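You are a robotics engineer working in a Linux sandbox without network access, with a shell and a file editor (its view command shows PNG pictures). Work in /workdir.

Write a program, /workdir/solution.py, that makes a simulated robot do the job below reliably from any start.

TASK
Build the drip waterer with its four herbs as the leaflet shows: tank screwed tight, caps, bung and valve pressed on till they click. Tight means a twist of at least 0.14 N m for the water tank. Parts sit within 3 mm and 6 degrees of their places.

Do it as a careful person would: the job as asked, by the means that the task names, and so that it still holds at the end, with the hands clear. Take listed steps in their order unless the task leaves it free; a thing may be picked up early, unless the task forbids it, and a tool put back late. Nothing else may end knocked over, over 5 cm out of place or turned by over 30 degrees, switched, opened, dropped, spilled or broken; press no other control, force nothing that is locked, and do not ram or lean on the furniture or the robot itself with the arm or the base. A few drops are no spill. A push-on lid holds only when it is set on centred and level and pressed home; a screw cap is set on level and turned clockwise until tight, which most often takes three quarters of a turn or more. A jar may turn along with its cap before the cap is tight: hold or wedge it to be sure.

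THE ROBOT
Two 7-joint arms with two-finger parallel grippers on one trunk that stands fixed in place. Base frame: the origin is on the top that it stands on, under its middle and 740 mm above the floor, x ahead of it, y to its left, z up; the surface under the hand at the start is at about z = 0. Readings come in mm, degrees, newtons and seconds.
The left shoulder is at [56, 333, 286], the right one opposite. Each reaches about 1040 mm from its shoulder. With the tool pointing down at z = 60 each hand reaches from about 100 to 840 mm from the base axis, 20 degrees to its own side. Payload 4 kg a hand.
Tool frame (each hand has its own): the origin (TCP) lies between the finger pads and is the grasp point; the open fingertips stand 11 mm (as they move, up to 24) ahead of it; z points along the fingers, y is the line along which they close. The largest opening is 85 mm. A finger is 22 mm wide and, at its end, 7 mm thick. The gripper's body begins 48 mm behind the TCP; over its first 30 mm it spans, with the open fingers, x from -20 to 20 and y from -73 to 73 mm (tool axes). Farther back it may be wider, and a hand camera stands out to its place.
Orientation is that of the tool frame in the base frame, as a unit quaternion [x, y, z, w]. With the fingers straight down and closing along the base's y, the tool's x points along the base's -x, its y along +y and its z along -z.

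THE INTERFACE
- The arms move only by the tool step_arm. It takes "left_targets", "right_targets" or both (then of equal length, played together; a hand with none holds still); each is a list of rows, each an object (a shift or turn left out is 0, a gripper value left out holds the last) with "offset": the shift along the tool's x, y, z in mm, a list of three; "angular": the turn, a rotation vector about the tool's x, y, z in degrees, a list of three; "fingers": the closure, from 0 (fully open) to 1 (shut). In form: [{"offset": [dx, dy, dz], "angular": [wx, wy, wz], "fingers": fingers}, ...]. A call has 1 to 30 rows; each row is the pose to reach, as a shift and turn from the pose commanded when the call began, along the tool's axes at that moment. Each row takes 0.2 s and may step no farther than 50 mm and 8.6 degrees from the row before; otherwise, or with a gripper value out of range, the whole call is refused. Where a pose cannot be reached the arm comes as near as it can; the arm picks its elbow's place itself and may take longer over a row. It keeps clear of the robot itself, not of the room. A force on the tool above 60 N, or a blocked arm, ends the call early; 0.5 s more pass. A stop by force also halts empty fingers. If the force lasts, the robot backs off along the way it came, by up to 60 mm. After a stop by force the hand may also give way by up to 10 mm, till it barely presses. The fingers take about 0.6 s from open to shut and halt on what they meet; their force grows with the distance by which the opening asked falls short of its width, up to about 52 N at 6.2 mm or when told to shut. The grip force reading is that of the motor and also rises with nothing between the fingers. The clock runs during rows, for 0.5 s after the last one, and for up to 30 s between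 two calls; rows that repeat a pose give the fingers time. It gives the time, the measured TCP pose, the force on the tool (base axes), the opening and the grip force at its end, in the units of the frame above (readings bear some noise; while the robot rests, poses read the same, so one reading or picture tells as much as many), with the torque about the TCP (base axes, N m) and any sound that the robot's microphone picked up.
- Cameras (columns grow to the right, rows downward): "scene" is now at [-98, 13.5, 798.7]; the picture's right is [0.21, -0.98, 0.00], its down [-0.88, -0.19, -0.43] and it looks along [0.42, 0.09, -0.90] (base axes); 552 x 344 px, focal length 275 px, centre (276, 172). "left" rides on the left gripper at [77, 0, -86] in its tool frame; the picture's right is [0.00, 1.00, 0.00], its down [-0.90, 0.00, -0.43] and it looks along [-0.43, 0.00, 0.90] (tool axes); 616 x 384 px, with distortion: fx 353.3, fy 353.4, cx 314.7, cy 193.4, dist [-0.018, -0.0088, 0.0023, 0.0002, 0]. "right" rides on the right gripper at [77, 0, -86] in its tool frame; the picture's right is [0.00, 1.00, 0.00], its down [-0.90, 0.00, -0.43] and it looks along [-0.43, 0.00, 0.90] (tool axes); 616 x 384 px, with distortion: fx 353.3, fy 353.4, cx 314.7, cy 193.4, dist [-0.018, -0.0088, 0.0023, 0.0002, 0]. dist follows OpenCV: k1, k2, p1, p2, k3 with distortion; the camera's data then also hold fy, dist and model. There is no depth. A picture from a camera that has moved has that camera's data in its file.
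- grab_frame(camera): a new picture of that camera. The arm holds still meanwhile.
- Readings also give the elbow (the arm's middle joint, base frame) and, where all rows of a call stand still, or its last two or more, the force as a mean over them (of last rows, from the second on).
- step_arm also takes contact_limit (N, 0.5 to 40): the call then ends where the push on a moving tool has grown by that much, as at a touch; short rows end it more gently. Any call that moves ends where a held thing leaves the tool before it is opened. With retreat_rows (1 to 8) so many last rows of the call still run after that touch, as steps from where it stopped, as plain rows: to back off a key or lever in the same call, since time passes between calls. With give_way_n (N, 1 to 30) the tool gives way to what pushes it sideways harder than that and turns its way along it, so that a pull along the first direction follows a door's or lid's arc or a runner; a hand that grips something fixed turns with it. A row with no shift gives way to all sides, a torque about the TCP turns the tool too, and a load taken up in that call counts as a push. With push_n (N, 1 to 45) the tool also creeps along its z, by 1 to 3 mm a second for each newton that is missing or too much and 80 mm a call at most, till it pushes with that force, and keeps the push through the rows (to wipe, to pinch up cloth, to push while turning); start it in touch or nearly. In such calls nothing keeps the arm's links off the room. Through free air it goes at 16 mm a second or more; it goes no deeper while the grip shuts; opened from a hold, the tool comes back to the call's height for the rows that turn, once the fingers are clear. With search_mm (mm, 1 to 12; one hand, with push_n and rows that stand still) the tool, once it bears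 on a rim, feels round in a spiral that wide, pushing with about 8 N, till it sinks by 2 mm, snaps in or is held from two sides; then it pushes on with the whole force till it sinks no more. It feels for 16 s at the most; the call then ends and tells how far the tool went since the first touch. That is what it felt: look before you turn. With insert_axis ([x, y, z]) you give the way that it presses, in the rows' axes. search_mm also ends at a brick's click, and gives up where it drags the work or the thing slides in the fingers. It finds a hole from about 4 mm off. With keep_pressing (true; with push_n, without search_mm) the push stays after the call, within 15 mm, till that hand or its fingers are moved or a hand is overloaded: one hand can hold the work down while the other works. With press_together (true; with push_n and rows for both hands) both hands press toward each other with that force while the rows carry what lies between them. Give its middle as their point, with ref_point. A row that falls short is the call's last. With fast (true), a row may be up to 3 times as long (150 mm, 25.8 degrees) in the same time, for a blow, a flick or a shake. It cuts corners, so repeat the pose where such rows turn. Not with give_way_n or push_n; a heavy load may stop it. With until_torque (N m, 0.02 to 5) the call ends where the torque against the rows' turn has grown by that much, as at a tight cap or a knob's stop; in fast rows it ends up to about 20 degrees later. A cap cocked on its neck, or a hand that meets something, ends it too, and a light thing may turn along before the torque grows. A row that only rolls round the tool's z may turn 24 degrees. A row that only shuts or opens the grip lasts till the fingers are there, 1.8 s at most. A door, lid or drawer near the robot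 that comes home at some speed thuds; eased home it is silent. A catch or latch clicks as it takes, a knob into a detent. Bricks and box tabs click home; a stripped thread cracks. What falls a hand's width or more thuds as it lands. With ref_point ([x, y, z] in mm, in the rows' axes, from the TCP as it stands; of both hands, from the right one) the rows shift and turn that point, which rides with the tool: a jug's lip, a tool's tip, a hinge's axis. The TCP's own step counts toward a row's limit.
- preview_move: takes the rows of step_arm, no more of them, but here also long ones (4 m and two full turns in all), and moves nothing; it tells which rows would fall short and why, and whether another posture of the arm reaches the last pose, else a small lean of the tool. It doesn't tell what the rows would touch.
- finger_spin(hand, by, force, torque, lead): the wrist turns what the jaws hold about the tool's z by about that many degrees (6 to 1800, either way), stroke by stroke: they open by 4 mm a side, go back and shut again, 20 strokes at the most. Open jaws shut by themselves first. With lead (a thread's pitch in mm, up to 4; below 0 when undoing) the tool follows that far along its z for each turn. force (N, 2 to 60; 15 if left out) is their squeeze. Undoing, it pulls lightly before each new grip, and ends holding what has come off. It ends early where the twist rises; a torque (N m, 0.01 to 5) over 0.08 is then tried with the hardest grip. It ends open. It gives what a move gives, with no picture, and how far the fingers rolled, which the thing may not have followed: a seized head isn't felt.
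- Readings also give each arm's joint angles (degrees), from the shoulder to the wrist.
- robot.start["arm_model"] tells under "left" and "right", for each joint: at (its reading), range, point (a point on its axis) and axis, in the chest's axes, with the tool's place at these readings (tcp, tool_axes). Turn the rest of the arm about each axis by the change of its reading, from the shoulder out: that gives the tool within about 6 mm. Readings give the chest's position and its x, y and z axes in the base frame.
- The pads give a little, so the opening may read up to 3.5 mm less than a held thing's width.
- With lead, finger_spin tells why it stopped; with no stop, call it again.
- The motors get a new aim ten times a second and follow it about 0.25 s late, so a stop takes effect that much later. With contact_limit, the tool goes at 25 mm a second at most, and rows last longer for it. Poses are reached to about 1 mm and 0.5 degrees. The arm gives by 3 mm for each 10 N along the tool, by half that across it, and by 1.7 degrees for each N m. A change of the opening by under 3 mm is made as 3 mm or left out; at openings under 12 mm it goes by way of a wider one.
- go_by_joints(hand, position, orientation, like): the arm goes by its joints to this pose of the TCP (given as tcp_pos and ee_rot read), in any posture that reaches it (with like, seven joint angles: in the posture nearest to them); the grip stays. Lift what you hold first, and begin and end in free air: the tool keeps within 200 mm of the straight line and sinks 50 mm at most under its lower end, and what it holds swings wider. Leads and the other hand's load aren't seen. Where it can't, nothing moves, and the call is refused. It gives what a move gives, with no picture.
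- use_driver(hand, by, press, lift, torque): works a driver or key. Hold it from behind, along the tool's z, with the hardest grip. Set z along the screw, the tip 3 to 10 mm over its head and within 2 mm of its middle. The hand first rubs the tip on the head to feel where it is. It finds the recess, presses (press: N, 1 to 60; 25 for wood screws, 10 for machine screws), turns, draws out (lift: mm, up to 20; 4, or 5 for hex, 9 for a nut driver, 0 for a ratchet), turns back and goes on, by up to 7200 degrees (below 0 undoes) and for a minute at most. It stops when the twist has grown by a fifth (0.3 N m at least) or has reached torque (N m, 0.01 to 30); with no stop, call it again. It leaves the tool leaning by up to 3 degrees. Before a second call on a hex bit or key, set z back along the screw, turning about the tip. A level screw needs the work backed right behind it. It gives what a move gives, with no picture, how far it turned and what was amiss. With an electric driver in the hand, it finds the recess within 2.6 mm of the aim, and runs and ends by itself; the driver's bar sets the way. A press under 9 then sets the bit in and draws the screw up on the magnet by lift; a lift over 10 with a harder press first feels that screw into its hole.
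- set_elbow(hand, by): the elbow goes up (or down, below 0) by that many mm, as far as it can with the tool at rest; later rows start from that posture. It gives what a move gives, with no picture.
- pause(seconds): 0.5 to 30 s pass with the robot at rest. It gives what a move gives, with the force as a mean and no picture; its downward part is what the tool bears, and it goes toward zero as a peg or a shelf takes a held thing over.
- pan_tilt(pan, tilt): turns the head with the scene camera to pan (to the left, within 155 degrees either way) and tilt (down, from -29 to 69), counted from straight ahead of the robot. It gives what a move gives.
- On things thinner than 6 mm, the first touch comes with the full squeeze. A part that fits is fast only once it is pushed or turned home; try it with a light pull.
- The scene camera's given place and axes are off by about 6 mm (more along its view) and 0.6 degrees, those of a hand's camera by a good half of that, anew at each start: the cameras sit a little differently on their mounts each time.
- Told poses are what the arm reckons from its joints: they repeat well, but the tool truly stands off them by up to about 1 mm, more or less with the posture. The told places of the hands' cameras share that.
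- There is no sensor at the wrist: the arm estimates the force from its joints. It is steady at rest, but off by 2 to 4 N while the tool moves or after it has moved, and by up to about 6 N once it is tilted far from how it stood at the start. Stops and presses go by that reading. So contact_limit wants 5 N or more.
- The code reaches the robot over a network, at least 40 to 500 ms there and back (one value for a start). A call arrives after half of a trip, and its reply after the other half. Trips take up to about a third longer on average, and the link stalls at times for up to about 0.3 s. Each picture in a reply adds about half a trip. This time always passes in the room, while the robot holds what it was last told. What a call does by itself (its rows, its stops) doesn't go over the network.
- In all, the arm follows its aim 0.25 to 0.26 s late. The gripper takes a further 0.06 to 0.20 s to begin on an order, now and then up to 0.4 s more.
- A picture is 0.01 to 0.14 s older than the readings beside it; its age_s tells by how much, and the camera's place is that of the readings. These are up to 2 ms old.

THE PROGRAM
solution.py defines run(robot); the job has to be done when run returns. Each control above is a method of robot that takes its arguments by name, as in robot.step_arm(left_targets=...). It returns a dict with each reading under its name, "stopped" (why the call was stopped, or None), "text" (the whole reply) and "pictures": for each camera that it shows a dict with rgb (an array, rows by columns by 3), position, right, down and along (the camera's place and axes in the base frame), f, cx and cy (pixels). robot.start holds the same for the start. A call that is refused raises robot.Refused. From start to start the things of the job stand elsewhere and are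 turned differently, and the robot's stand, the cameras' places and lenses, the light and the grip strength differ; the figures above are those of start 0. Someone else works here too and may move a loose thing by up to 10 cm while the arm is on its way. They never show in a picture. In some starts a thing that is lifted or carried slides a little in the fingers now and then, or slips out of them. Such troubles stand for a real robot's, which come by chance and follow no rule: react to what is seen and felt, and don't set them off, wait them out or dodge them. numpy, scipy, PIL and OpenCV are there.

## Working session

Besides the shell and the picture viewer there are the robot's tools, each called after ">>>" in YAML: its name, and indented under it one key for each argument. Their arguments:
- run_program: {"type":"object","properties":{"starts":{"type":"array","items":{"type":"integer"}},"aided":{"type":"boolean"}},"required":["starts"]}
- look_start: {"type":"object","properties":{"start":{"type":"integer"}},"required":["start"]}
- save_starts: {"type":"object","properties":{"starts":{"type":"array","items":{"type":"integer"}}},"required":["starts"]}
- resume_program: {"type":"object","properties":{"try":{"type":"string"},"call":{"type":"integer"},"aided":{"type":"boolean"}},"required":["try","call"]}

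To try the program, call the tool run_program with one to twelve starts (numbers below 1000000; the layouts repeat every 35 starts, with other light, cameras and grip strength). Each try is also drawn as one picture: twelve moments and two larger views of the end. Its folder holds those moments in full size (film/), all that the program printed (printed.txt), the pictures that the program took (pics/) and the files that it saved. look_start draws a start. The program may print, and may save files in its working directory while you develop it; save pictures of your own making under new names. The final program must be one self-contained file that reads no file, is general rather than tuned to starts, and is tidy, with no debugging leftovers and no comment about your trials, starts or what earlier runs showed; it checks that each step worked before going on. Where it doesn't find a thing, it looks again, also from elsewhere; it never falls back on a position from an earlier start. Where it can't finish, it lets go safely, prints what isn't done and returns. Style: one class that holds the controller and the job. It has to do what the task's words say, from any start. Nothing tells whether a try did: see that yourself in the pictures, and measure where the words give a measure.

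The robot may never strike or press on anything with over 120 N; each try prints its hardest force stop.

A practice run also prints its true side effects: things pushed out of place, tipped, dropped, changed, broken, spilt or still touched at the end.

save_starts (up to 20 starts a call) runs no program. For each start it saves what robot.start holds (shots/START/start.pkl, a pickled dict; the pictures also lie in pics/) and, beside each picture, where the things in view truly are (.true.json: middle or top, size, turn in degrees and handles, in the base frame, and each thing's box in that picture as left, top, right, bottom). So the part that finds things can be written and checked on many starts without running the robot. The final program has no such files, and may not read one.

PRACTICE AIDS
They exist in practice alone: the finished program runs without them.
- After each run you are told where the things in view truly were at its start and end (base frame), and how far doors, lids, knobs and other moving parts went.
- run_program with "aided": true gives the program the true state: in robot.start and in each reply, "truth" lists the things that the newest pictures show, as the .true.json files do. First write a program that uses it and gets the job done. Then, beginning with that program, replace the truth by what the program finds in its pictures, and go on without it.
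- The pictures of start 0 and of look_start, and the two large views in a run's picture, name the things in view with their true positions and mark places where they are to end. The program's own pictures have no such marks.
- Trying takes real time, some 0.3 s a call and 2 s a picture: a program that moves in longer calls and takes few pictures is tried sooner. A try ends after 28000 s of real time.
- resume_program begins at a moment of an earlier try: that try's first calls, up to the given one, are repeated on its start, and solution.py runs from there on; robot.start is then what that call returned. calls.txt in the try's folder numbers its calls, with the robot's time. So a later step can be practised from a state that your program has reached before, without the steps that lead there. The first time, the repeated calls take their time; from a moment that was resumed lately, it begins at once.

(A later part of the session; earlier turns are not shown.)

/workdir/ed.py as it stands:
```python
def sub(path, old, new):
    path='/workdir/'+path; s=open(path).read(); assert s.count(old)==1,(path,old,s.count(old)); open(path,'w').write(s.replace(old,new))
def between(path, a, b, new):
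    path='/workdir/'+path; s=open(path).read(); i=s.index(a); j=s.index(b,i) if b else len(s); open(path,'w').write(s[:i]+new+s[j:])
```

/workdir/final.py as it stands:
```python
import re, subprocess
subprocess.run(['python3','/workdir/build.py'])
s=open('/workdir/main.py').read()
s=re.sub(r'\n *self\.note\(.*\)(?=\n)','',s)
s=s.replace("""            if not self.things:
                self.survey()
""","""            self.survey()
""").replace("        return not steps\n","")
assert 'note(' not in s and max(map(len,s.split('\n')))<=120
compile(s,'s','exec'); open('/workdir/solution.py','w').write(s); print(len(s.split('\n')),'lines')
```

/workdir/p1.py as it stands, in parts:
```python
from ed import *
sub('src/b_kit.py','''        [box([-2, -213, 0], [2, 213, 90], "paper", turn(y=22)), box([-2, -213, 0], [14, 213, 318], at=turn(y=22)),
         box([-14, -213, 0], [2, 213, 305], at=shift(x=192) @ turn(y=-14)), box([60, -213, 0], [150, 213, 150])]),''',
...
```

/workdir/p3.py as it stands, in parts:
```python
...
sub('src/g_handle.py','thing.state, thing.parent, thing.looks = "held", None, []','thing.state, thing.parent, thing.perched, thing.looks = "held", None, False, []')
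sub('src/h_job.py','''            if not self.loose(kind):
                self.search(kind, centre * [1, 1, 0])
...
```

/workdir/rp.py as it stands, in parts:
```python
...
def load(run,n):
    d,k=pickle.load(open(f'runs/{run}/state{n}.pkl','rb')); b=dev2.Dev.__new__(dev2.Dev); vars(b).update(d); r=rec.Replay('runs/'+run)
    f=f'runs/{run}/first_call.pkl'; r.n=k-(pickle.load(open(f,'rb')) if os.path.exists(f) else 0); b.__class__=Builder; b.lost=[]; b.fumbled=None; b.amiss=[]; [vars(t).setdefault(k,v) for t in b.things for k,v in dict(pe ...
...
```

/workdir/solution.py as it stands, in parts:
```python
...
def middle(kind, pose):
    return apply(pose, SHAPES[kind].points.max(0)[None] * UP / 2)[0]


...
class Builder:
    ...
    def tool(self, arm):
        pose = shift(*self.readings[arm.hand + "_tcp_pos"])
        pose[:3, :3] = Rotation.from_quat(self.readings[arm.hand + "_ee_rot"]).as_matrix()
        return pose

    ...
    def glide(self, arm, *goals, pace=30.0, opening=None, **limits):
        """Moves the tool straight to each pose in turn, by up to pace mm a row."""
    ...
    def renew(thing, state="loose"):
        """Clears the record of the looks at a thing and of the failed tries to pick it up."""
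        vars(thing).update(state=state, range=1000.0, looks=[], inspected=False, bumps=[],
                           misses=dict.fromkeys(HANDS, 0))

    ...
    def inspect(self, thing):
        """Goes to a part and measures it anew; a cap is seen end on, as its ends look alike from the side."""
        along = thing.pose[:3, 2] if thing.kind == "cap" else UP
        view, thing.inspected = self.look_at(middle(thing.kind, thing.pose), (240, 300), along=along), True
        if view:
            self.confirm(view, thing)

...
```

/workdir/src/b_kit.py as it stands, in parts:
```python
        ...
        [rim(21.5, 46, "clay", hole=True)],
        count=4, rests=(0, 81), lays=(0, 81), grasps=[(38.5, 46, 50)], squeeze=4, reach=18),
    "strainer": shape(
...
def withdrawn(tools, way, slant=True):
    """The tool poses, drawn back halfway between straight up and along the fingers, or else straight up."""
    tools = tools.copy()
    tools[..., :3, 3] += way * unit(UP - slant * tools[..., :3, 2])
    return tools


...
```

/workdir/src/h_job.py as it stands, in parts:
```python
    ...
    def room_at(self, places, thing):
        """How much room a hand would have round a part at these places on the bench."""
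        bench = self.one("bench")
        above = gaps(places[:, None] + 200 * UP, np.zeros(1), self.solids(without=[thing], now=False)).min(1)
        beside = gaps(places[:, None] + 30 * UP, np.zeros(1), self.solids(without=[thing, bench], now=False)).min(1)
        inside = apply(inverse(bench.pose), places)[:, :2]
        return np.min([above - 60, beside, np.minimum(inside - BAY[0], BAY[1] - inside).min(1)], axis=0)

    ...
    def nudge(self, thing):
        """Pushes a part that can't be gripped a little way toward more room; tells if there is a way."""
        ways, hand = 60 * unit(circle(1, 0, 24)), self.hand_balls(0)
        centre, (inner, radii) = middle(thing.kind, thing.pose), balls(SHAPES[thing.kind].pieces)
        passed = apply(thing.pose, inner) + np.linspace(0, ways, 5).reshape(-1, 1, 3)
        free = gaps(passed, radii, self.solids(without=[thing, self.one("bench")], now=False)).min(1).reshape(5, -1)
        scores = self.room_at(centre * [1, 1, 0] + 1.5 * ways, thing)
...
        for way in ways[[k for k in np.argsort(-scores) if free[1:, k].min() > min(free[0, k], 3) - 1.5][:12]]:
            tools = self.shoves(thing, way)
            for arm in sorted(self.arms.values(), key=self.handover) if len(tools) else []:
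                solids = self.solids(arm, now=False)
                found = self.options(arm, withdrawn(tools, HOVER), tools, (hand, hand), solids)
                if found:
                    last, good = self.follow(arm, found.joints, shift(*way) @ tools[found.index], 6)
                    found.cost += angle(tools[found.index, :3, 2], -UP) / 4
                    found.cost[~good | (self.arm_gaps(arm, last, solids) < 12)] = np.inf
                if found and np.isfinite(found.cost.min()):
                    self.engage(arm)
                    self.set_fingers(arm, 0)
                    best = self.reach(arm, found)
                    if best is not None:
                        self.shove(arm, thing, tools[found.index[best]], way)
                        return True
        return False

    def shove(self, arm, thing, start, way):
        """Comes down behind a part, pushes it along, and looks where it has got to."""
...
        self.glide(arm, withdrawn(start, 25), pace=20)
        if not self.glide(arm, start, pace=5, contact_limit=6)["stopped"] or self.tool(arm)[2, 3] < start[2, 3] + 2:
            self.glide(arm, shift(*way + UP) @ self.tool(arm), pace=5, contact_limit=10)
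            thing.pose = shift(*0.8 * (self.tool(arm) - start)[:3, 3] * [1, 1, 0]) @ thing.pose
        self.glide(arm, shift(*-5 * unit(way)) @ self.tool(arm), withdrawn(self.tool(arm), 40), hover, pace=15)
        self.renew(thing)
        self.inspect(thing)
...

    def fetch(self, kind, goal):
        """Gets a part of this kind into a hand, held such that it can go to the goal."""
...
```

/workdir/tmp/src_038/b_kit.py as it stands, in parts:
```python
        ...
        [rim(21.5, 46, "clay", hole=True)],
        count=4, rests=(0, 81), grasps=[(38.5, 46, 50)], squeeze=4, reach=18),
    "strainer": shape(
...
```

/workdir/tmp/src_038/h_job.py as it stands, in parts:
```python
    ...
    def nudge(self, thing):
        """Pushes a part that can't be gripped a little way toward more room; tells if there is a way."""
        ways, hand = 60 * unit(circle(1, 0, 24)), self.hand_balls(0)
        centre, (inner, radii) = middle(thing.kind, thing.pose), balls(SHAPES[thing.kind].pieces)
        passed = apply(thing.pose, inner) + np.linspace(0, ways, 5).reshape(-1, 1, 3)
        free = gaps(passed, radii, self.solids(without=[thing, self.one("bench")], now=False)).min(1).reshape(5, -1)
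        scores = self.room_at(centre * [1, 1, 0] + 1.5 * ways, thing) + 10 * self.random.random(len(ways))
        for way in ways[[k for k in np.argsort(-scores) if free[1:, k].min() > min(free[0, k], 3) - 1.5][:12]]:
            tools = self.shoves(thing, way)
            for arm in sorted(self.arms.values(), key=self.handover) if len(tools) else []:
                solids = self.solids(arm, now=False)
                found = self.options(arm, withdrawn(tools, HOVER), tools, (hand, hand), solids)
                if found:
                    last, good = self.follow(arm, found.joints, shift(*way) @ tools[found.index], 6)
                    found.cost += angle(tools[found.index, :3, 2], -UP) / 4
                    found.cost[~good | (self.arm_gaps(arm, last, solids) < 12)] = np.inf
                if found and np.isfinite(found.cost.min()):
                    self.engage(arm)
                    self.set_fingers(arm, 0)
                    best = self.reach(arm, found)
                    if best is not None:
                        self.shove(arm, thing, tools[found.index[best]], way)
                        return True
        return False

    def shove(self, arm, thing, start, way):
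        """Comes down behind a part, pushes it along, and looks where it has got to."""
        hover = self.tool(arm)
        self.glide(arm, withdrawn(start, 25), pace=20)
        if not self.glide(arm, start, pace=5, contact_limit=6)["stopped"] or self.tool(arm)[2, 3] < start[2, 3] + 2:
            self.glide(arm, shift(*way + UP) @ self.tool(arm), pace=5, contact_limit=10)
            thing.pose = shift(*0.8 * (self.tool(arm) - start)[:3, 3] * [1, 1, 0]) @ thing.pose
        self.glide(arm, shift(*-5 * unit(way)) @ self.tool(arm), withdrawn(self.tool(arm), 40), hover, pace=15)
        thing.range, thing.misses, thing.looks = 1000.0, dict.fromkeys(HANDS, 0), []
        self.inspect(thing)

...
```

```bash
cd /workdir; python3 - <<'E'
from ed import *
sub('src/b_kit.py','count=4, rests=(0, 81), grasps=[(38.5, 46, 50)]','count=4, rests=(0, 81), lays=(0, 81), grasps=[(38.5, 46, 50)]')
sub('src/h_job.py','''        scores = self.room_at(centre * [1, 1, 0] + 1.5 * ways, thing) + 10 * self.random.random(len(ways))
''','''        scores = self.room_at(centre * [1, 1, 0] + 1.5 * ways, thing)
        scores += (10 + 50 * self.amiss.count("won't budge")) * self.random.random(len(ways))
''')
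sub('src/h_job.py','''        hover = self.tool(arm)
        self.glide(arm, withdrawn(start, 25), pace=20)
''','''        hover, was = self.tool(arm), middle(thing.kind, thing.pose)
        self.glide(arm, withdrawn(start, 25), pace=20)
''')
sub('src/h_job.py','''        self.renew(thing)
        self.inspect(thing)

    def fetch''','''        self.renew(thing)
        self.inspect(thing)
        if np.linalg.norm(middle(thing.kind, thing.pose) - was) < 12:
            self.amiss.append("won't budge")

    def fetch''')
E
python3 build.py; python3 final.py; wc solution.py; cp solution.py tmp/final_048.py; python3 -c "import solution"; grep -n "nudge dripper" -B6 runs/047_start1/log.txt | head -20 | cut -c1-160
```

```text
1948 lines
  1947  12888 107183 solution.py
169-  [352] sits dripper sup 0.90 n 40 ch [-0.7 -0.4 -0.1 -0.2 -0.   0. ] at [278.9 120.2 167.6] err [-0.1  1.2 -0.4] (-130.0, 0)
170-== 9 dripper call 352 t 865.8 cpu 270
171-  [360] <genexpr> dripper sup 0.16 n 31 ch [-6.1  2.6  0.   0.   0.   2.1] at [ 122.  -386.     6.2] err [ 9.  -5.   0.2] (-49.0, 86)
172-  confirm 360 False dripper [ 128.1 -388.6    6.2] 86 [-0.5 -0.9] ([113.0, -381.0, 6.0], 86)
173-  confirm 362 True dripper [ 113.1 -380.8    6.2] 86 [-0.7 -0.7] ([113.0, -381.0, 6.0], 86)
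174-  confirm 365 True dripper [ 294.1 -201.7    6.2] 86 [-1.   0.3] ([294.0, -202.0, 6.0], 85)
175:  nudge dripper right [ 113. -381.] by [37. 48.] tool [-0.8  0.  -0.6]
--
187-  [436] fit_held dripper sup 0.95 n 78 ch [ 0.3 -0.   0.3 -0.  -0.2  0.1] at [393.5 140.9 229.5] err [-0.5 -0.1 -0.5] (-177.0, 0)
188-  [436] held dripper slide [ 0.4 -0.   0.3 -0.  -0.2  0.1] err [-0.5 -0.1 -0.5] 0
189-  [436] locate cross sup 0.99 n 312 ch [-0.1 -1.   0.3  0.1  0.1  1.2] at [346.7  72.6 169.3] err [-0.3 -0.4  0.3] (11.0, 0)
190-    left 10.7 | t 1069.1 left [393.7, 161.6, 205.9] F [0.6, 1.1, -0.1] M [0.0, -0.17, -0.29] o 14.8
191-  [441] sits dripper sup 0.69 n 36 ch [ 0.2 -0.1  2.  -0.3  0.2  0. ] at [392.5 140.6 169.7] err [-0.5 -0.4  1.7] (-177.0, 0)
192-== 10 dripper call 441 t 1072.7 cpu 306
193:  nudge dripper right [ 114. -381.] by [37. 48.] tool [-0.8  0.  -0.6]
194-  [461] <genexpr> dripper sup 0.02 n 46 ch [ 0.5  2.8  0.   0.   0.  -1. ] at [ 143.9 -339.5    6.2] err [30.9 41.5  0.2] (-49.0, 86)
195-  confirm 461 False dripper [ 143.4 -342.3    6.2] 86 [-0.7 -0.7] ([113.0, -381.0, 6.0], 86)
196-  confirm 463 True dripper [ 112.9 -380.9    6.2] 86 [-0.7 -0.7] ([113.0, -381.0, 6.0], 86)
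197:  nudge dripper right [ 113. -381.] by [37. 48.] tool [-0.8  0.  -0.6]
198-  [471] <genexpr> dripper sup 0.08 n 49 ch [ 1.2 -0.7  0.   0.   0.   2. ] at [ 144.1 -343.3    6.2] err [31.1 37.7  0.2] (-49.0, 86)
```

>>> run_program:
  starts: [104,105,106,107,108,109,110,111,112,113,114,115]

```text
start 104: the program ran to its end; ended at 1191 s after 537 calls; force stops 0; side effects: none; picture: runs/048_start104/film.png
truly, at the start (base frame, mm): waterer base middle [331.0, -420.0, 22.0], turned -86.0 degrees; square post middle [462.0, -755.0, 79.0], turned -90.0 degrees; pipe cross middle [284.0, -215.0, 21.0], turned -90.0 degrees; potted herb middle [143.0, -511.0, 42.0], turned -2.0 degrees; dripper middle [105.0, -736.0, 6.0], turned -19.0 degrees; potted herb middle [240.0, -616.0, 42.0], turned 88.0 degrees; dripper middle [596.0, -739.0, 6.0], turned -91.0 degrees; potted herb middle [283.0, -859.0, 42.0], turned -42.0 degrees; dripper middle [79.0, -856.0, 6.0], turned -47.0 degrees; potted herb middle [330.0, -716.0, 42.0], turned 20.0 degrees; dripper middle [214.0, -852.0, 6.0], turned -22.0 degrees; tank strainer middle [412.0, -195.0, 16.0], turned -98.0 degrees; tank lid middle [144.0, -115.0, 15.0], turned 175.0 degrees; dripper cap middle [220.0, -686.0, 10.0], turned -40.0 degrees; dripper cap middle [105.0, -570.0, 10.0], turned 166.0 degrees; dripper cap middle [156.0, -617.0, 10.0], turned -72.0 degrees
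truly, at the end (base frame, mm): waterer base middle [331.0, -420.0, 22.0], turned -86.0 degrees; pipe cross middle [331.0, -420.0, 169.0], turned -176.0 degrees; potted herb middle [276.0, -483.0, 58.0], turned -13.0 degrees; potted herb middle [269.0, -367.0, 58.0], turned 107.0 degrees; potted herb middle [385.0, -360.0, 58.0], turned 52.0 degrees; tank strainer middle [331.0, -420.0, 276.0], turned -64.0 degrees; tank lid middle [331.0, -420.0, 299.0], turned -152.0 degrees; dripper cap middle [276.0, -482.0, 189.0], turned 6.0 degrees; dripper cap middle [269.0, -366.0, 189.0], turned -8.0 degrees; dripper cap middle [385.0, -359.0, 189.0], turned 104.0 degrees; water tank middle [331.0, -420.0, 228.0], turned -162.0 degrees; air valve middle [331.0, -420.0, 317.0], turned -118.0 degrees; drain bung middle [253.0, -425.0, 31.0], turned -72.0 degrees

start 105: the program ran to its end; ended at 1518 s after 750 calls; force stops 0; side effects: none; picture: runs/048_start105/film.png
truly, at the start (base frame, mm): waterer base middle [243.0, 163.0, 22.0], turned -98.0 degrees; square post middle [462.0, -155.0, 79.0], turned -90.0 degrees; pipe cross middle [167.0, 487.0, 21.0], turned 109.0 degrees; potted herb middle [117.0, -36.0, 42.0], turned -41.0 degrees; dripper middle [312.0, -156.0, 6.0], turned 143.0 degrees; potted herb middle [65.0, -156.0, 42.0], turned -113.0 degrees; dripper middle [468.0, -231.0, 6.0], turned 121.0 degrees; potted herb middle [324.0, -9.0, 42.0], turned -53.0 degrees; dripper middle [219.0, -79.0, 6.0], turned 105.0 degrees; potted herb middle [353.0, -325.0, 42.0], turned -171.0 degrees; dripper middle [262.0, -277.0, 6.0], turned -58.0 degrees; tank strainer middle [533.0, 544.0, 16.0], turned 127.0 degrees; tank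 lid middle [574.0, 410.0, 15.0], turned 69.0 degrees; dripper cap middle [217.0, -212.0, 10.0], turned -57.0 degrees; dripper cap middle [442.0, 28.0, 10.0], turned 162.0 degrees; dripper cap middle [414.0, 219.0, 10.0], turned -141.0 degrees
truly, at the end (base frame, mm): waterer base middle [243.0, 163.0, 22.0], turned -98.0 degrees; square post middle [243.0, 163.0, 91.0], turned -9.0 degrees; pipe cross middle [243.0, 163.0, 169.0], turned 82.0 degrees; potted herb middle [292.0, 98.0, 58.0], turned -103.0 degrees; potted herb middle [193.0, 229.0, 58.0], turned -34.0 degrees; potted herb middle [177.0, 114.0, 58.0], turned 71.0 degrees; tank strainer middle [244.0, 163.0, 276.0], turned 119.0 degrees; tank lid middle [244.0, 163.0, 299.0], turned 2.0 degrees; dripper cap middle [193.0, 228.0, 189.0], turned -38.0 degrees; dripper cap middle [293.0, 98.0, 189.0], turned -178.0 degrees; dripper cap middle [308.0, 213.0, 189.0], turned -89.0 degrees; dripper cap middle [178.0, 113.0, 189.0], turned -150.0 degrees; water tank middle [243.0, 163.0, 228.0], turned -109.0 degrees; air valve middle [244.0, 163.0, 317.0], turned 142.0 degrees; drain bung middle [166.0, 174.0, 31.0], turned -13.0 degrees
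Trying again, as the herb slipped out of the fingers.
Trying again, as the herb slipped out of the fingers.
Trying again, as the herb can't get there in the left hand.

start 106: the program ran to its end; ended at 1499 s after 697 calls; force stops 0; side effects: none; picture: runs/048_start106/film.png
truly, at the start (base frame, mm): waterer base middle [347.0, 73.0, 22.0], turned -80.0 degrees; square post middle [462.0, -205.0, 79.0], turned -90.0 degrees; pipe cross middle [254.0, 324.0, 21.0], turned -30.0 degrees; potted herb middle [158.0, -99.0, 42.0], turned 147.0 degrees; dripper middle [246.0, -336.0, 6.0], turned 115.0 degrees; potted herb middle [30.0, -231.0, 42.0], turned -59.0 degrees; dripper middle [96.0, 130.0, 6.0], turned 121.0 degrees; potted herb middle [286.0, -123.0, 42.0], turned 123.0 degrees; dripper middle [516.0, -143.0, 6.0], turned -149.0 degrees; potted herb middle [429.0, -328.0, 42.0], turned 174.0 degrees; dripper middle [344.0, -150.0, 6.0], turned 16.0 degrees; tank strainer middle [429.0, 313.0, 16.0], turned -12.0 degrees; tank lid middle [268.0, 492.0, 15.0], turned 75.0 degrees; dripper cap middle [266.0, -213.0, 10.0], turned 80.0 degrees; dripper cap middle [288.0, -263.0, 10.0], turned 103.0 degrees; dripper cap middle [337.0, -307.0, 10.0], turned -162.0 degrees
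truly, at the end (base frame, mm): waterer base middle [347.0, 73.0, 22.0], turned -80.0 degrees; square post middle [347.0, 73.0, 91.0], turned -81.0 degrees; pipe cross middle [347.0, 73.0, 169.0], turned -80.0 degrees; potted herb middle [395.0, 140.0, 58.0], turned 141.0 degrees; potted herb middle [279.0, 121.0, 58.0], turned 147.0 degrees; potted herb middle [299.0, 6.0, 58.0], turned 133.0 degrees; potted herb middle [414.0, 27.0, 58.0], turned -133.0 degrees; tank strainer middle [347.0, 73.0, 276.0], turned -31.0 degrees; tank lid middle [347.0, 73.0, 299.0], turned 55.0 degrees; dripper cap middle [280.0, 120.0, 189.0], turned 164.0 degrees; dripper cap middle [415.0, 27.0, 189.0], turned 23.0 degrees; dripper cap middle [394.0, 141.0, 189.0], turned 41.0 degrees; dripper cap middle [301.0, 6.0, 189.0], turned 134.0 degrees; water tank middle [347.0, 73.0, 228.0], turned 113.0 degrees; air valve middle [348.0, 73.0, 317.0], turned -127.0 degrees; drain bung middle [270.0, 60.0, 31.0], turned 68.0 degrees
Trying again, as the bung slipped out of the fingers.
Trying again, as the dripper slipped out of the fingers.
Trying again, as the tank slipped out of the fingers.

start 107: the program ran to its end; ended at 1285 s after 625 calls; force stops 0; side effects: none; picture: runs/048_start107/film.png
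truly, at the start (base frame, mm): waterer base middle [309.0, 50.0, 22.0], turned -90.0 degrees; square post middle [462.0, -255.0, 79.0], turned -90.0 degrees; pipe cross middle [317.0, 294.0, 21.0], turned -1.0 degrees; potted herb middle [52.0, -116.0, 42.0], turned -7.0 degrees; dripper middle [446.0, 100.0, 6.0], turned 139.0 degrees; potted herb middle [104.0, 59.0, 42.0], turned -163.0 degrees; dripper middle [240.0, -286.0, 6.0], turned 160.0 degrees; potted herb middle [298.0, -108.0, 42.0], turned -82.0 degrees; dripper middle [342.0, -200.0, 6.0], turned -171.0 degrees; potted herb middle [222.0, -205.0, 42.0], turned -166.0 degrees; dripper middle [508.0, -273.0, 6.0], turned 59.0 degrees; tank strainer middle [517.0, 329.0, 16.0], turned 4.0 degrees; tank lid middle [450.0, 203.0, 15.0], turned -87.0 degrees; dripper cap middle [323.0, -349.0, 10.0], turned 6.0 degrees; dripper cap middle [158.0, -239.0, 10.0], turned -15.0 degrees; dripper cap middle [292.0, -196.0, 10.0], turned 108.0 degrees
truly, at the end (base frame, mm): waterer base middle [309.0, 50.0, 22.0], turned -90.0 degrees; square post middle [309.0, 50.0, 91.0], turned -1.0 degrees; pipe cross middle [309.0, 50.0, 169.0], turned 0.0 degrees; potted herb middle [251.0, 108.0, 58.0], turned -36.0 degrees; potted herb middle [368.0, -8.0, 58.0], turned 111.0 degrees; potted herb middle [367.0, 108.0, 58.0], turned -126.0 degrees; potted herb middle [252.0, -7.0, 58.0], turned -135.0 degrees; tank strainer middle [309.0, 50.0, 276.0], turned -11.0 degrees; tank lid middle [309.0, 50.0, 299.0], turned -72.0 degrees; dripper cap middle [251.0, 108.0, 189.0], turned 114.0 degrees; dripper cap middle [367.0, -8.0, 189.0], turned -92.0 degrees; dripper cap middle [251.0, -8.0, 189.0], turned 93.0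 degrees; dripper cap middle [367.0, 108.0, 189.0], turned -143.0 degrees; water tank middle [309.0, 50.0, 228.0], turned 30.0 degrees; air valve middle [309.0, 50.0, 317.0], turned -60.0 degrees; drain bung middle [231.0, 50.0, 31.0], turned -70.0 degrees

start 108: the program ran to its end; ended at 980 s after 492 calls; force stops 0; side effects: none; picture: runs/048_start108/film.png
truly, at the start (base frame, mm): waterer base middle [298.0, -338.0, 22.0], turned -89.0 degrees; square post middle [462.0, -655.0, 79.0], turned -90.0 degrees; pipe cross middle [91.0, -164.0, 21.0], turned 5.0 degrees; potted herb middle [54.0, -670.0, 42.0], turned -80.0 degrees; dripper middle [597.0, -579.0, 6.0], turned 13.0 degrees; dripper middle [448.0, -368.0, 6.0], turned -32.0 degrees; potted herb middle [257.0, -500.0, 42.0], turned -66.0 degrees; dripper middle [446.0, -263.0, 6.0], turned -156.0 degrees; potted herb middle [291.0, -793.0, 42.0], turned -131.0 degrees; tank strainer middle [482.0, -41.0, 16.0], turned 123.0 degrees; tank lid middle [377.0, -106.0, 15.0], turned -77.0 degrees; dripper cap middle [441.0, -754.0, 10.0], turned -98.0 degrees; dripper cap middle [85.0, -579.0, 10.0], turned 59.0 degrees; dripper cap middle [305.0, -583.0, 10.0], turned 138.0 degrees; dripper cap middle [529.0, -600.0, 10.0], turned 0.0 degrees; water tank middle [279.0, -4.0, 30.0], turned 3.0 degrees
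truly, at the end (base frame, mm): waterer base middle [298.0, -338.0, 22.0], turned -89.0 degrees; square post middle [298.0, -338.0, 91.0], turned -90.0 degrees; pipe cross middle [298.0, -338.0, 169.0], turned 1.0 degrees; potted herb middle [239.0, -281.0, 58.0], turned -19.0 degrees; potted herb middle [354.0, -278.0, 58.0], turned 68.0 degrees; dripper middle [355.0, -278.0, 168.0], turned 171.0 degrees; potted herb middle [241.0, -396.0, 58.0], turned -51.0 degrees; dripper middle [241.0, -397.0, 168.0], turned 82.0 degrees; tank strainer middle [298.0, -338.0, 276.0], turned 154.0 degrees; tank lid middle [299.0, -338.0, 299.0], turned -61.0 degrees; dripper cap middle [241.0, -397.0, 189.0], turned -113.0 degrees; dripper cap middle [239.0, -281.0, 189.0], turned -145.0 degrees; dripper cap middle [355.0, -278.0, 189.0], turned 109.0 degrees; water tank middle [298.0, -338.0, 228.0], turned -59.0 degrees; air valve middle [299.0, -337.0, 317.0], turned -135.0 degrees; drain bung middle [220.0, -339.0, 31.0], turned 82.0 degrees

start 109: the program ran to its end; ended at 1124 s after 551 calls; force stops 0; side effects: none; picture: runs/048_start109/film.png
truly, at the start (base frame, mm): waterer base middle [309.0, -350.0, 22.0], turned -90.0 degrees; square post middle [462.0, -655.0, 79.0], turned -90.0 degrees; pipe cross middle [260.0, -149.0, 21.0], turned -92.0 degrees; dripper middle [199.0, -635.0, 6.0], turned -24.0 degrees; potted herb middle [88.0, -527.0, 42.0], turned -161.0 degrees; dripper middle [317.0, -728.0, 6.0], turned -148.0 degrees; potted herb middle [68.0, -672.0, 42.0], turned -135.0 degrees; dripper middle [428.0, -481.0, 6.0], turned -72.0 degrees; potted herb middle [310.0, -602.0, 42.0], turned 74.0 degrees; dripper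 middle [361.0, -764.0, 6.0], turned 9.0 degrees; tank strainer middle [391.0, -95.0, 16.0], turned -170.0 degrees; tank lid middle [225.0, -7.0, 15.0], turned -25.0 degrees; dripper cap middle [216.0, -739.0, 10.0], turned -44.0 degrees; dripper cap middle [239.0, -810.0, 10.0], turned -102.0 degrees; dripper cap middle [532.0, -648.0, 10.0], turned -119.0 degrees; dripper cap middle [221.0, -570.0, 10.0], turned -4.0 degrees
truly, at the end (base frame, mm): waterer base middle [309.0, -350.0, 22.0], turned -90.0 degrees; square post middle [309.0, -350.0, 91.0], turned -1.0 degrees; pipe cross middle [309.0, -350.0, 169.0], turned -180.0 degrees; potted herb middle [251.0, -293.0, 58.0], turned 48.0 degrees; potted herb middle [252.0, -408.0, 58.0], turned -146.0 degrees; potted herb middle [366.0, -292.0, 58.0], turned 165.0 degrees; tank strainer middle [310.0, -349.0, 276.0], turned 145.0 degrees; tank lid middle [310.0, -350.0, 299.0], turned -42.0 degrees; dripper cap middle [251.0, -292.0, 189.0], turned -30.0 degrees; dripper cap middle [251.0, -408.0, 189.0], turned -88.0 degrees; dripper cap middle [367.0, -292.0, 189.0], turned 18.0 degrees; water tank middle [309.0, -350.0, 228.0], turned -105.0 degrees; air valve middle [310.0, -349.0, 317.0], turned -106.0 degrees; drain bung middle [231.0, -350.0, 31.0], turned -128.0 degrees

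start 110: the program ran to its end; ended at 1257 s after 592 calls; force stops 0; side effects: none; picture: runs/048_start110/film.png
truly, at the start (base frame, mm): waterer base middle [309.0, -150.0, 22.0], turned -90.0 degrees; square post middle [462.0, -455.0, 79.0], turned -90.0 degrees; pipe cross middle [256.0, 60.0, 21.0], turned -87.0 degrees; potted herb middle [87.0, -171.0, 42.0], turned 117.0 degrees; dripper middle [220.0, -302.0, 6.0], turned 162.0 degrees; potted herb middle [251.0, -408.0, 42.0], turned -4.0 degrees; dripper middle [497.0, -527.0, 6.0], turned 129.0 degrees; potted herb middle [322.0, -310.0, 42.0], turned 118.0 degrees; potted herb middle [331.0, -464.0, 42.0], turned -76.0 degrees; dripper middle [331.0, -553.0, 6.0], turned 5.0 degrees; tank strainer middle [391.0, 57.0, 16.0], turned -51.0 degrees; tank lid middle [332.0, 218.0, 15.0], turned 81.0 degrees; dripper cap middle [384.0, -552.0, 10.0], turned 1.0 degrees; dripper cap middle [459.0, -220.0, 10.0], turned 60.0 degrees; dripper cap middle [589.0, -394.0, 10.0], turned -65.0 degrees; dripper cap middle [289.0, -544.0, 10.0], turned 8.0 degrees
truly, at the end (base frame, mm): waterer base middle [309.0, -150.0, 22.0], turned -90.0 degrees; square post middle [309.0, -150.0, 91.0], turned -1.0 degrees; pipe cross middle [309.0, -150.0, 169.0], turned 178.0 degrees; potted herb middle [367.0, -209.0, 58.0], turned 42.0 degrees; potted herb middle [251.0, -92.0, 58.0], turned 41.0 degrees; potted herb middle [367.0, -92.0, 58.0], turned 177.0 degrees; potted herb middle [252.0, -208.0, 58.0], turned -30.0 degrees; tank strainer middle [309.0, -150.0, 276.0], turned -95.0 degrees; tank lid middle [310.0, -149.0, 299.0], turned 135.0 degrees; dripper cap middle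 [250.0, -206.0, 189.0], turned 119.0 degrees; dripper cap middle [253.0, -90.0, 189.0], turned 147.0 degrees; dripper cap middle [365.0, -209.0, 189.0], turned -35.0 degrees; dripper cap middle [369.0, -93.0, 189.0], turned 83.0 degrees; water tank middle [309.0, -150.0, 228.0], turned -174.0 degrees; air valve middle [310.0, -150.0, 317.0], turned -109.0 degrees; drain bung middle [231.0, -150.0, 31.0], turned -143.0 degrees
Trying again, as the lid slipped out of the fingers.

start 111: the program ran to its end; ended at 729 s after 428 calls; force stops 0; side effects: none; picture: runs/048_start111/film.png
truly, at the start (base frame, mm): waterer base middle [274.0, -312.0, 22.0], turned 0.0 degrees; square post middle [462.0, -655.0, 79.0], turned -90.0 degrees; pipe cross middle [197.0, -88.0, 21.0], turned 88.0 degrees; potted herb middle [168.0, -490.0, 42.0], turned -36.0 degrees; dripper middle [171.0, -695.0, 6.0], turned 106.0 degrees; potted herb middle [185.0, -600.0, 42.0], turned -90.0 degrees; potted herb middle [45.0, -670.0, 42.0], turned 132.0 degrees; dripper middle [332.0, -550.0, 6.0], turned -116.0 degrees; potted herb middle [296.0, -662.0, 42.0], turned 49.0 degrees; dripper middle [378.0, -813.0, 6.0], turned 20.0 degrees; tank strainer middle [516.0, -70.0, 16.0], turned -37.0 degrees; tank lid middle [438.0, -248.0, 15.0], turned -148.0 degrees; dripper cap middle [596.0, -664.0, 10.0], turned -165.0 degrees; dripper cap middle [327.0, -795.0, 10.0], turned -52.0 degrees; dripper cap middle [274.0, -475.0, 10.0], turned -165.0 degrees; dripper cap middle [243.0, -546.0, 10.0], turned -62.0 degrees
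truly, at the end (base frame, mm): waterer base middle [274.0, -312.0, 22.0], turned 0.0 degrees; square post middle [463.0, -656.0, 79.0], turned -90.0 degrees; pipe cross middle [197.0, -88.0, 21.0], turned 88.0 degrees; potted herb middle [216.0, -370.0, 58.0], turned -25.0 degrees; potted herb middle [333.0, -253.0, 58.0], turned -59.0 degrees; potted herb middle [332.0, -370.0, 58.0], turned -122.0 degrees; dripper middle [332.0, -550.0, 6.0], turned -116.0 degrees; potted herb middle [217.0, -253.0, 58.0], turned 153.0 degrees; tank strainer middle [516.0, -70.0, 16.0], turned -37.0 degrees; tank lid middle [438.0, -248.0, 15.0], turned -148.0 degrees; dripper cap middle [596.0, -664.0, 10.0], turned -165.0 degrees; dripper cap middle [327.0, -795.0, 10.0], turned -52.0 degrees; dripper cap middle [274.0, -475.0, 10.0], turned -165.0 degrees; dripper cap middle [243.0, -546.0, 10.0], turned -62.0 degrees; water tank middle [360.0, -27.0, 30.0], turned -2.0 degrees; drain bung middle [274.0, -390.0, 31.0], turned -123.0 degrees
Trying again, as the post slipped out of the fingers.
Stopped, as no post was found. Not fitted: post, cross, dripper, dripper, dripper, dripper, cap, cap, cap, cap, tank, strainer, lid, valve.

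start 112: the program ran to its end; ended at 1250 s after 561 calls; force stops 0; side effects: none; picture: runs/048_start112/film.png
truly, at the start (base frame, mm): waterer base middle [305.0, 66.0, 22.0], turned -90.0 degrees; square post middle [462.0, -255.0, 79.0], turned -90.0 degrees; pipe cross middle [325.0, 377.0, 21.0], turned -91.0 degrees; potted herb middle [260.0, -146.0, 42.0], turned 176.0 degrees; dripper middle [455.0, 133.0, 6.0], turned -36.0 degrees; potted herb middle [502.0, -368.0, 42.0], turned 113.0 degrees; dripper middle [133.0, -258.0, 6.0], turned 76.0 degrees; potted herb middle [148.0, -68.0, 42.0], turned 6.0 degrees; dripper middle [350.0, -351.0, 6.0], turned 179.0 degrees; potted herb middle [271.0, -261.0, 42.0], turned 105.0 degrees; dripper middle [236.0, -83.0, 6.0], turned 89.0 degrees; tank strainer middle [471.0, 368.0, 16.0], turned -15.0 degrees; tank lid middle [146.0, 269.0, 15.0], turned -7.0 degrees; dripper cap middle [347.0, -119.0, 10.0], turned -141.0 degrees; dripper cap middle [444.0, -25.0, 10.0], turned -99.0 degrees; dripper cap middle [116.0, -158.0, 10.0], turned -22.0 degrees
truly, at the end (base frame, mm): waterer base middle [305.0, 66.0, 22.0], turned -90.0 degrees; square post middle [305.0, 66.0, 91.0], turned -1.0 degrees; pipe cross middle [305.0, 66.0, 169.0], turned -91.0 degrees; potted herb middle [364.0, 123.0, 58.0], turned -168.0 degrees; potted herb middle [247.0, 8.0, 58.0], turned -126.0 degrees; potted herb middle [363.0, 8.0, 58.0], turned -9.0 degrees; potted herb middle [247.0, 124.0, 58.0], turned 149.0 degrees; tank strainer middle [306.0, 66.0, 276.0], turned -31.0 degrees; tank lid middle [306.0, 65.0, 299.0], turned 51.0 degrees; dripper cap middle [364.0, 123.0, 189.0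], turned 82.0 degrees; dripper cap middle [362.0, 7.0, 189.0], turned 176.0 degrees; dripper cap middle [248.0, 125.0, 189.0], turned -98.0 degrees; dripper cap middle [246.0, 9.0, 189.0], turned 95.0 degrees; water tank middle [305.0, 66.0, 228.0], turned -1.0 degrees; air valve middle [306.0, 65.0, 318.0], turned 16.0 degrees; drain bung middle [227.0, 66.0, 31.0], turned -5.0 degrees

start 113: the program ran to its end; ended at 2075 s after 936 calls; force stops 0; side effects: none; picture: runs/048_start113/film.png
truly, at the start (base frame, mm): waterer base middle [296.0, -480.0, 22.0], turned -85.0 degrees; square post middle [462.0, -755.0, 79.0], turned -90.0 degrees; pipe cross middle [146.0, -159.0, 21.0], turned 82.0 degrees; potted herb middle [47.0, -640.0, 42.0], turned 102.0 degrees; potted herb middle [78.0, -832.0, 42.0], turned -12.0 degrees; dripper middle [92.0, -498.0, 6.0], turned -169.0 degrees; potted herb middle [264.0, -779.0, 42.0], turned 107.0 degrees; dripper middle [541.0, -776.0, 6.0], turned 150.0 degrees; potted herb middle [297.0, -910.0, 42.0], turned -83.0 degrees; dripper middle [367.0, -760.0, 6.0], turned 151.0 degrees; tank strainer middle [351.0, -194.0, 16.0], turned 143.0 degrees; tank lid middle [228.0, -295.0, 15.0], turned -178.0 degrees; dripper cap middle [123.0, -602.0, 10.0], turned 165.0 degrees; dripper cap middle [144.0, -770.0, 10.0], turned -101.0 degrees; dripper cap middle [327.0, -654.0, 10.0], turned -66.0 degrees; dripper cap middle [447.0, -379.0, 10.0], turned 79.0 degrees
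truly, at the end (base frame, mm): waterer base middle [296.0, -480.0, 22.0], turned -85.0 degrees; square post middle [296.0, -480.0, 91.0], turned -86.0 degrees; pipe cross middle [296.0, -479.0, 169.0], turned 5.0 degrees; potted herb middle [359.0, -533.0, 58.0], turned -178.0 degrees; dripper middle [234.0, -426.0, 168.0], turned 23.0 degrees; potted herb middle [244.0, -544.0, 58.0], turned 39.0 degrees; dripper middle [349.0, -417.0, 168.0], turned -117.0 degrees; potted herb middle [348.0, -417.0, 58.0], turned 125.0 degrees; dripper middle [243.0, -542.0, 168.0], turned -178.0 degrees; potted herb middle [233.0, -427.0, 58.0], turned -153.0 degrees; dripper middle [367.0, -760.0, 6.0], turned 151.0 degrees; tank strainer middle [351.0, -194.0, 16.0], turned 143.0 degrees; tank lid middle [230.0, -293.0, 15.0], turned 180.0 degrees; dripper cap middle [144.0, -770.0, 10.0], turned -101.0 degrees; dripper cap middle [447.0, -379.0, 10.0], turned 79.0 degrees; water tank middle [523.0, -115.0, 30.0], turned -170.0 degrees
Trying again, as the dripper slipped out of the fingers.
Trying again, as the dripper slipped out of the fingers.
Trying again, as no dripper could be picked up.
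Trying again, as no dripper could be picked up.
Trying again, as no dripper could be picked up.
Trying again, as no dripper could be picked up.
Trying again, as no dripper could be picked up.
Trying again, as no dripper could be picked up.
Trying again, as no dripper could be picked up.
Trying again, as no dripper could be picked up.
Stopped, as the dripper couldn't be fitted. Not fitted: dripper, cap, cap, cap, cap, tank, strainer, lid, valve.

start 114: the program ran to its end; ended at 1088 s after 548 calls; force stops 0; side effects: none; picture: runs/048_start114/film.png
truly, at the start (base frame, mm): waterer base middle [215.0, 59.0, 22.0], turned -176.0 degrees; square post middle [462.0, -255.0, 79.0], turned -90.0 degrees; pipe cross middle [210.0, 369.0, 21.0], turned -161.0 degrees; potted herb middle [33.0, -207.0, 42.0], turned -136.0 degrees; dripper middle [233.0, -165.0, 6.0], turned 83.0 degrees; potted herb middle [591.0, -244.0, 42.0], turned -101.0 degrees; dripper middle [462.0, -62.0, 6.0], turned -169.0 degrees; potted herb middle [395.0, 0.0, 42.0], turned -164.0 degrees; dripper middle [407.0, -60.0, 6.0], turned -177.0 degrees; potted herb middle [502.0, -380.0, 42.0], turned -20.0 degrees; dripper middle [312.0, -337.0, 6.0], turned 71.0 degrees; tank strainer middle [432.0, 291.0, 16.0], turned 25.0 degrees; tank lid middle [388.0, 188.0, 15.0], turned 11.0 degrees; dripper cap middle [230.0, -222.0, 10.0], turned -80.0 degrees; dripper cap middle [333.0, -158.0, 10.0], turned -95.0 degrees; dripper cap middle [523.0, -225.0, 10.0], turned -178.0 degrees
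truly, at the end (base frame, mm): waterer base middle [215.0, 59.0, 22.0], turned -176.0 degrees; square post middle [215.0, 59.0, 91.0], turned 3.0 degrees; pipe cross middle [216.0, 59.0, 169.0], turned -176.0 degrees; potted herb middle [162.0, -3.0, 58.0], turned -177.0 degrees; potted herb middle [269.0, 122.0, 58.0], turned -23.0 degrees; potted herb middle [277.0, 6.0, 58.0], turned 154.0 degrees; potted herb middle [154.0, 113.0, 58.0], turned -150.0 degrees; tank strainer middle [215.0, 59.0, 276.0], turned -31.0 degrees; tank lid middle [214.0, 58.0, 299.0], turned -30.0 degrees; dripper cap middle [161.0, -2.0, 189.0], turned -88.0 degrees; dripper cap middle [277.0, 5.0, 189.0], turned -120.0 degrees; dripper cap middle [270.0, 121.0, 189.0], turned -39.0 degrees; dripper cap middle [154.0, 114.0, 189.0], turned 45.0 degrees; water tank middle [216.0, 59.0, 228.0], turned -175.0 degrees; air valve middle [215.0, 59.0, 317.0], turned 50.0 degrees

start 115: the program ran to its end; ended at 1187 s after 586 calls; force stops 0; side effects: none; picture: runs/048_start115/film.png
truly, at the start (base frame, mm): waterer base middle [237.0, -423.0, 22.0], turned -98.0 degrees; square post middle [462.0, -755.0, 79.0], turned -90.0 degrees; pipe cross middle [184.0, -180.0, 21.0], turned -23.0 degrees; potted herb middle [299.0, -900.0, 42.0], turned 48.0 degrees; dripper middle [116.0, -600.0, 6.0], turned -51.0 degrees; potted herb middle [124.0, -818.0, 42.0], turned -68.0 degrees; potted herb middle [259.0, -773.0, 42.0], turned 141.0 degrees; dripper middle [47.0, -612.0, 6.0], turned -101.0 degrees; potted herb middle [552.0, -762.0, 42.0], turned 61.0 degrees; dripper middle [334.0, -777.0, 6.0], turned 123.0 degrees; tank strainer middle [469.0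, -50.0, 16.0], turned 7.0 degrees; tank lid middle [425.0, -257.0, 15.0], turned 61.0 degrees; dripper cap middle [211.0, -688.0, 10.0], turned -89.0 degrees; dripper cap middle [306.0, -601.0, 10.0], turned 17.0 degrees; dripper cap middle [192.0, -838.0, 10.0], turned 110.0 degrees; dripper cap middle [362.0, -578.0, 10.0], turned 147.0 degrees
truly, at the end (base frame, mm): waterer base middle [237.0, -423.0, 22.0], turned -100.0 degrees; square post middle [237.0, -423.0, 91.0], turned -10.0 degrees; pipe cross middle [237.0, -423.0, 169.0], turned -100.0 degrees; potted herb middle [189.0, -356.0, 58.0], turned 131.0 degrees; potted herb middle [303.0, -376.0, 58.0], turned -174.0 degrees; tank strainer middle [238.0, -424.0, 276.0], turned 12.0 degrees; tank lid middle [238.0, -425.0, 299.0], turned 82.0 degrees; dripper cap middle [170.0, -471.0, 189.0], turned -8.0 degrees; dripper cap middle [190.0, -356.0, 189.0], turned 5.0 degrees; dripper cap middle [304.0, -376.0, 189.0], turned -167.0 degrees; water tank middle [237.0, -423.0, 228.0], turned -71.0 degrees; air valve middle [238.0, -425.0, 317.0], turned -145.0 degrees
Trying again, as the bung finds no seat.
Trying again, as the valve isn't fast in its seat.
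```

View /workdir/runs/048_start113/film.png

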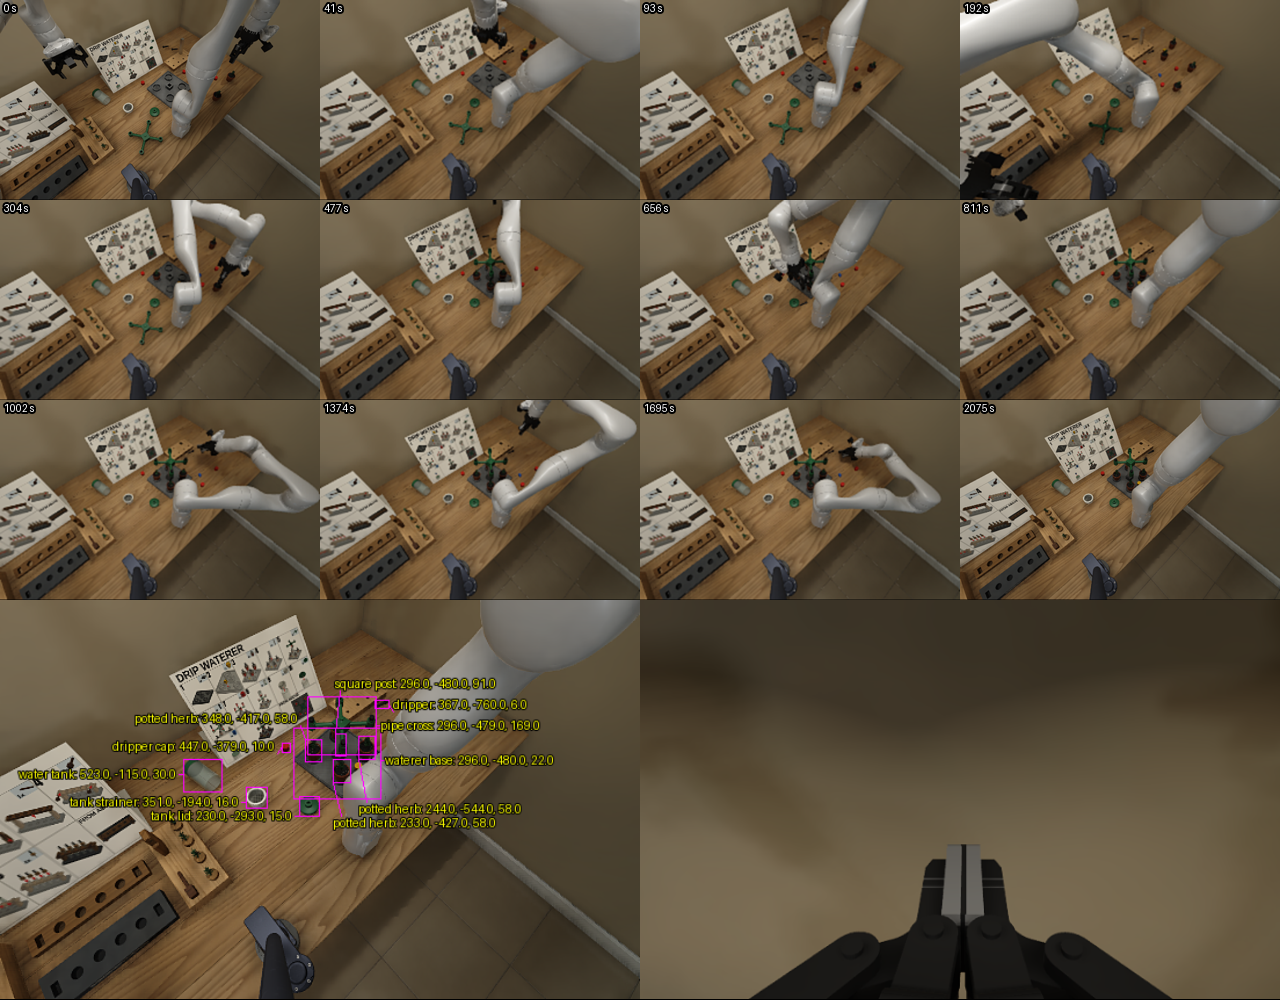

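```bash
cd /workdir; ls runs/048_start113; ls runs/048_start113/pics | wc -l; sed -n 1,5p runs/048_start113/calls.txt | cut -c1-200; grep -n -i "left the\|thud" runs/048_start113/calls.txt | cut -c1-250; cat rec.py | head -50
```

```text
calls.txt
film
film.png
pics
printed.txt
solution.py
330
1 1.5 s pan_tilt
2 1.6 s grab_frame
3 3.3 s pan_tilt
4 3.5 s grab_frame
5 4.8 s step_arm
"""records all calls and replies for offline replay"""
import pickle, time
class Rec:
    def __init__(s,robot,verbose=False):
        s._r=robot; s.start=robot.start; s.Refused=robot.Refused; s._f=open('log.pkl','wb'); pickle.dump(robot.start,s._f); s.n=0; s.verbose=verbose
    def __getattr__(s,name):
        def call(**k):
            s.n+=1
            try: r=getattr(s._r,name)(**k)
            except s.Refused as e:
                pickle.dump((name,k,str(e)),s._f); s._f.flush(); print('   REFUSED',name,str(e)[:200]); raise
            pickle.dump((name,k,r),s._f); s._f.flush(); s.last=r
            std=('stops so far','left joints','right joints','time_s','left_','right_','chest','head')
            if name!='grab_frame':
                for l in r['text'].split('\n'):
                    if l and not l.startswith(std): print(f'   [{s.n}]',l[:260])
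            return r
        return call
def read(path):
    out=[]
    with open(path+'/log.pkl','rb') as f:
        while True:
            try: out.append(pickle.load(f))
            except EOFError: return out[0],out[1:]
class Replay:
    class Refused(Exception): pass
    class End(BaseException): pass
    def __init__(s,path): s.start,s.L=read(path); s.n=0
    def __getattr__(s,name):
        def call(**k):
            if s.n>=len(s.L) or s.L[s.n][0]!=name: raise s.End(f'{s.n} {name}')
            r=s.L[s.n][2]; s.n+=1
            if isinstance(r,str): raise s.Refused(r)
            return r
        return call
```

```bash
cd /workdir; sed -n '470,560p' runs/048_start113/calls.txt | awk '{printf "%s:%s ", $1, substr($4,1,4)} END{print ""}'; ls runs/048_start113/pics | grep png | sed -n '60,170p' | tr '\n' ' '; cat mont.py
```

```text
470:step 471:go_b 472:step 473:step 474:step 475:step 476:go_b 477:grab 478:go_b 479:grab 480:step 481:go_b 482:step 483:step 484:step 485:step 486:go_b 487:grab 488:go_b 489:grab 490:step 491:go_b 492:step 493:step 494:step 495:step 496:go_b 497:grab 498:go_b 499:grab 500:step 501:go_b 502:step 503:step 504:step 505:step 506:go_b 507:grab 508:go_b 509:grab 510:step 511:go_b 512:step 513:step 514:step 515:step 516:go_b 517:grab 518:go_b 519:grab 520:step 521:go_b 522:step 523:step 524:step 525:step 526:go_b 527:grab 528:go_b 529:grab 530:step 531:go_b 532:step 533:step 534:step 535:step 536:go_b 537:grab 538:go_b 539:grab 540:step 541:go_b 542:step 543:step 544:step 545:step 546:go_b 547:grab 548:go_b 549:grab 550:step 551:go_b 552:step 553:step 554:step 555:step 556:go_b 557:grab 558:go_b 559:grab 560:step 
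385_right.png 398_right.png 403_right.png 407_right.png 423_right.png 444_left.png 458_left.png 466_left.png 475_left.png 480_left.png 498_right.png 511_right.png 513_right.png 521_right.png 523_right.png 532_right.png 534_right.png 542_right.png 544_right.png 553_right.png 555_right.png 563_right.png 565_right.png 574_right.png 576_right.png 584_right.png 586_right.png 595_right.png 597_right.png 605_right.png 607_right.png 616_right.png 618_right.png 626_right.png 628_right.png 636_right.png 639_right.png 647_right.png 649_right.png 657_right.png 659_right.png 668_right.png 670_right.png 678_right.png 680_right.png 688_right.png 690_right.png 699_right.png 701_right.png 709_right.png 711_right.png 719_right.png 722_right.png 730_right.png 732_right.png 740_right.png 742_right.png 750_right.png 753_right.png 761_right.png 763_right.png 771_right.png 773_right.png 781_right.png 784_right.png 792_right.png 794_right.png 802_right.png 804_right.png 812_right.png 814_right.png 823_right.png 825_right.png 833_right.png 835_right.png 843_right.png 845_right.png 854_right.png 856_right.png 864_right.png 866_right.png 874_right.png 876_right.png 884_right.png 886_right.png 895_right.png 897_right.png 905_right.png 907_right.png 915_right.png 917_right.png 925_right.png 928_right.png 936_right.png 938_right.png 946_right.png 948_right.png 956_right.png 958_right.png 966_right.png 969_right.png 977_right.png 979_right.png 987_right.png 989_right.png 997_right.png import sys,cv2,numpy as np
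def mont(files,out,cols=3,scale=1.0):
    ims=[cv2.imread(f) if isinstance(f,str) else f for f in files]
    ims=[cv2.resize(i,None,fx=scale,fy=scale,interpolation=cv2.INTER_CUBIC if scale>1 else cv2.INTER_AREA) if scale!=1 else i for i in ims]
    h=max(i.shape[0] for i in ims); w=max(i.shape[1] for i in ims)
    rows=(len(ims)+cols-1)//cols
    M=np.zeros((rows*h,cols*w,3),np.uint8)
    for k,i in enumerate(ims):
        M[k//cols*h:k//cols*h+i.shape[0],k%cols*w:k%cols*w+i.shape[1]]=i
        if isinstance(files[k],str): cv2.putText(M,files[k].split('/')[-1][:-4],(k%cols*w+3,k//cols*h+12),0,0.4,(0,255,255),1)
    cv2.imwrite(out,M)
if __name__=='__main__':
    mont(sys.argv[4:],sys.argv[1],int(sys.argv[2]),float(sys.argv[3]))
```

```bash
cd /workdir; P=runs/048_start113/pics; python3 mont.py tmp/a.png 2 1 $P/498_right.png $P/511_right.png $P/513_right.png $P/521_right.png; python3 -c "
import json
for n in (498,511,513,521):
    d=json.load(open('$P/%d_right.json'%n)); print(n,d['position'],d['along'])"
```

```text
498 [368.2, -761.2, 305.9] [0.001, 0.1403, -0.9901]
511 [338.4, -798.7, 305.4] [-0.1423, -0.0003, -0.9898]
513 [367.3, -760.5, 305.8] [-0.1418, -0.0009, -0.9899]
521 [336.9, -798.8, 306.2] [-0.1373, 0.0013, -0.9905]
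```

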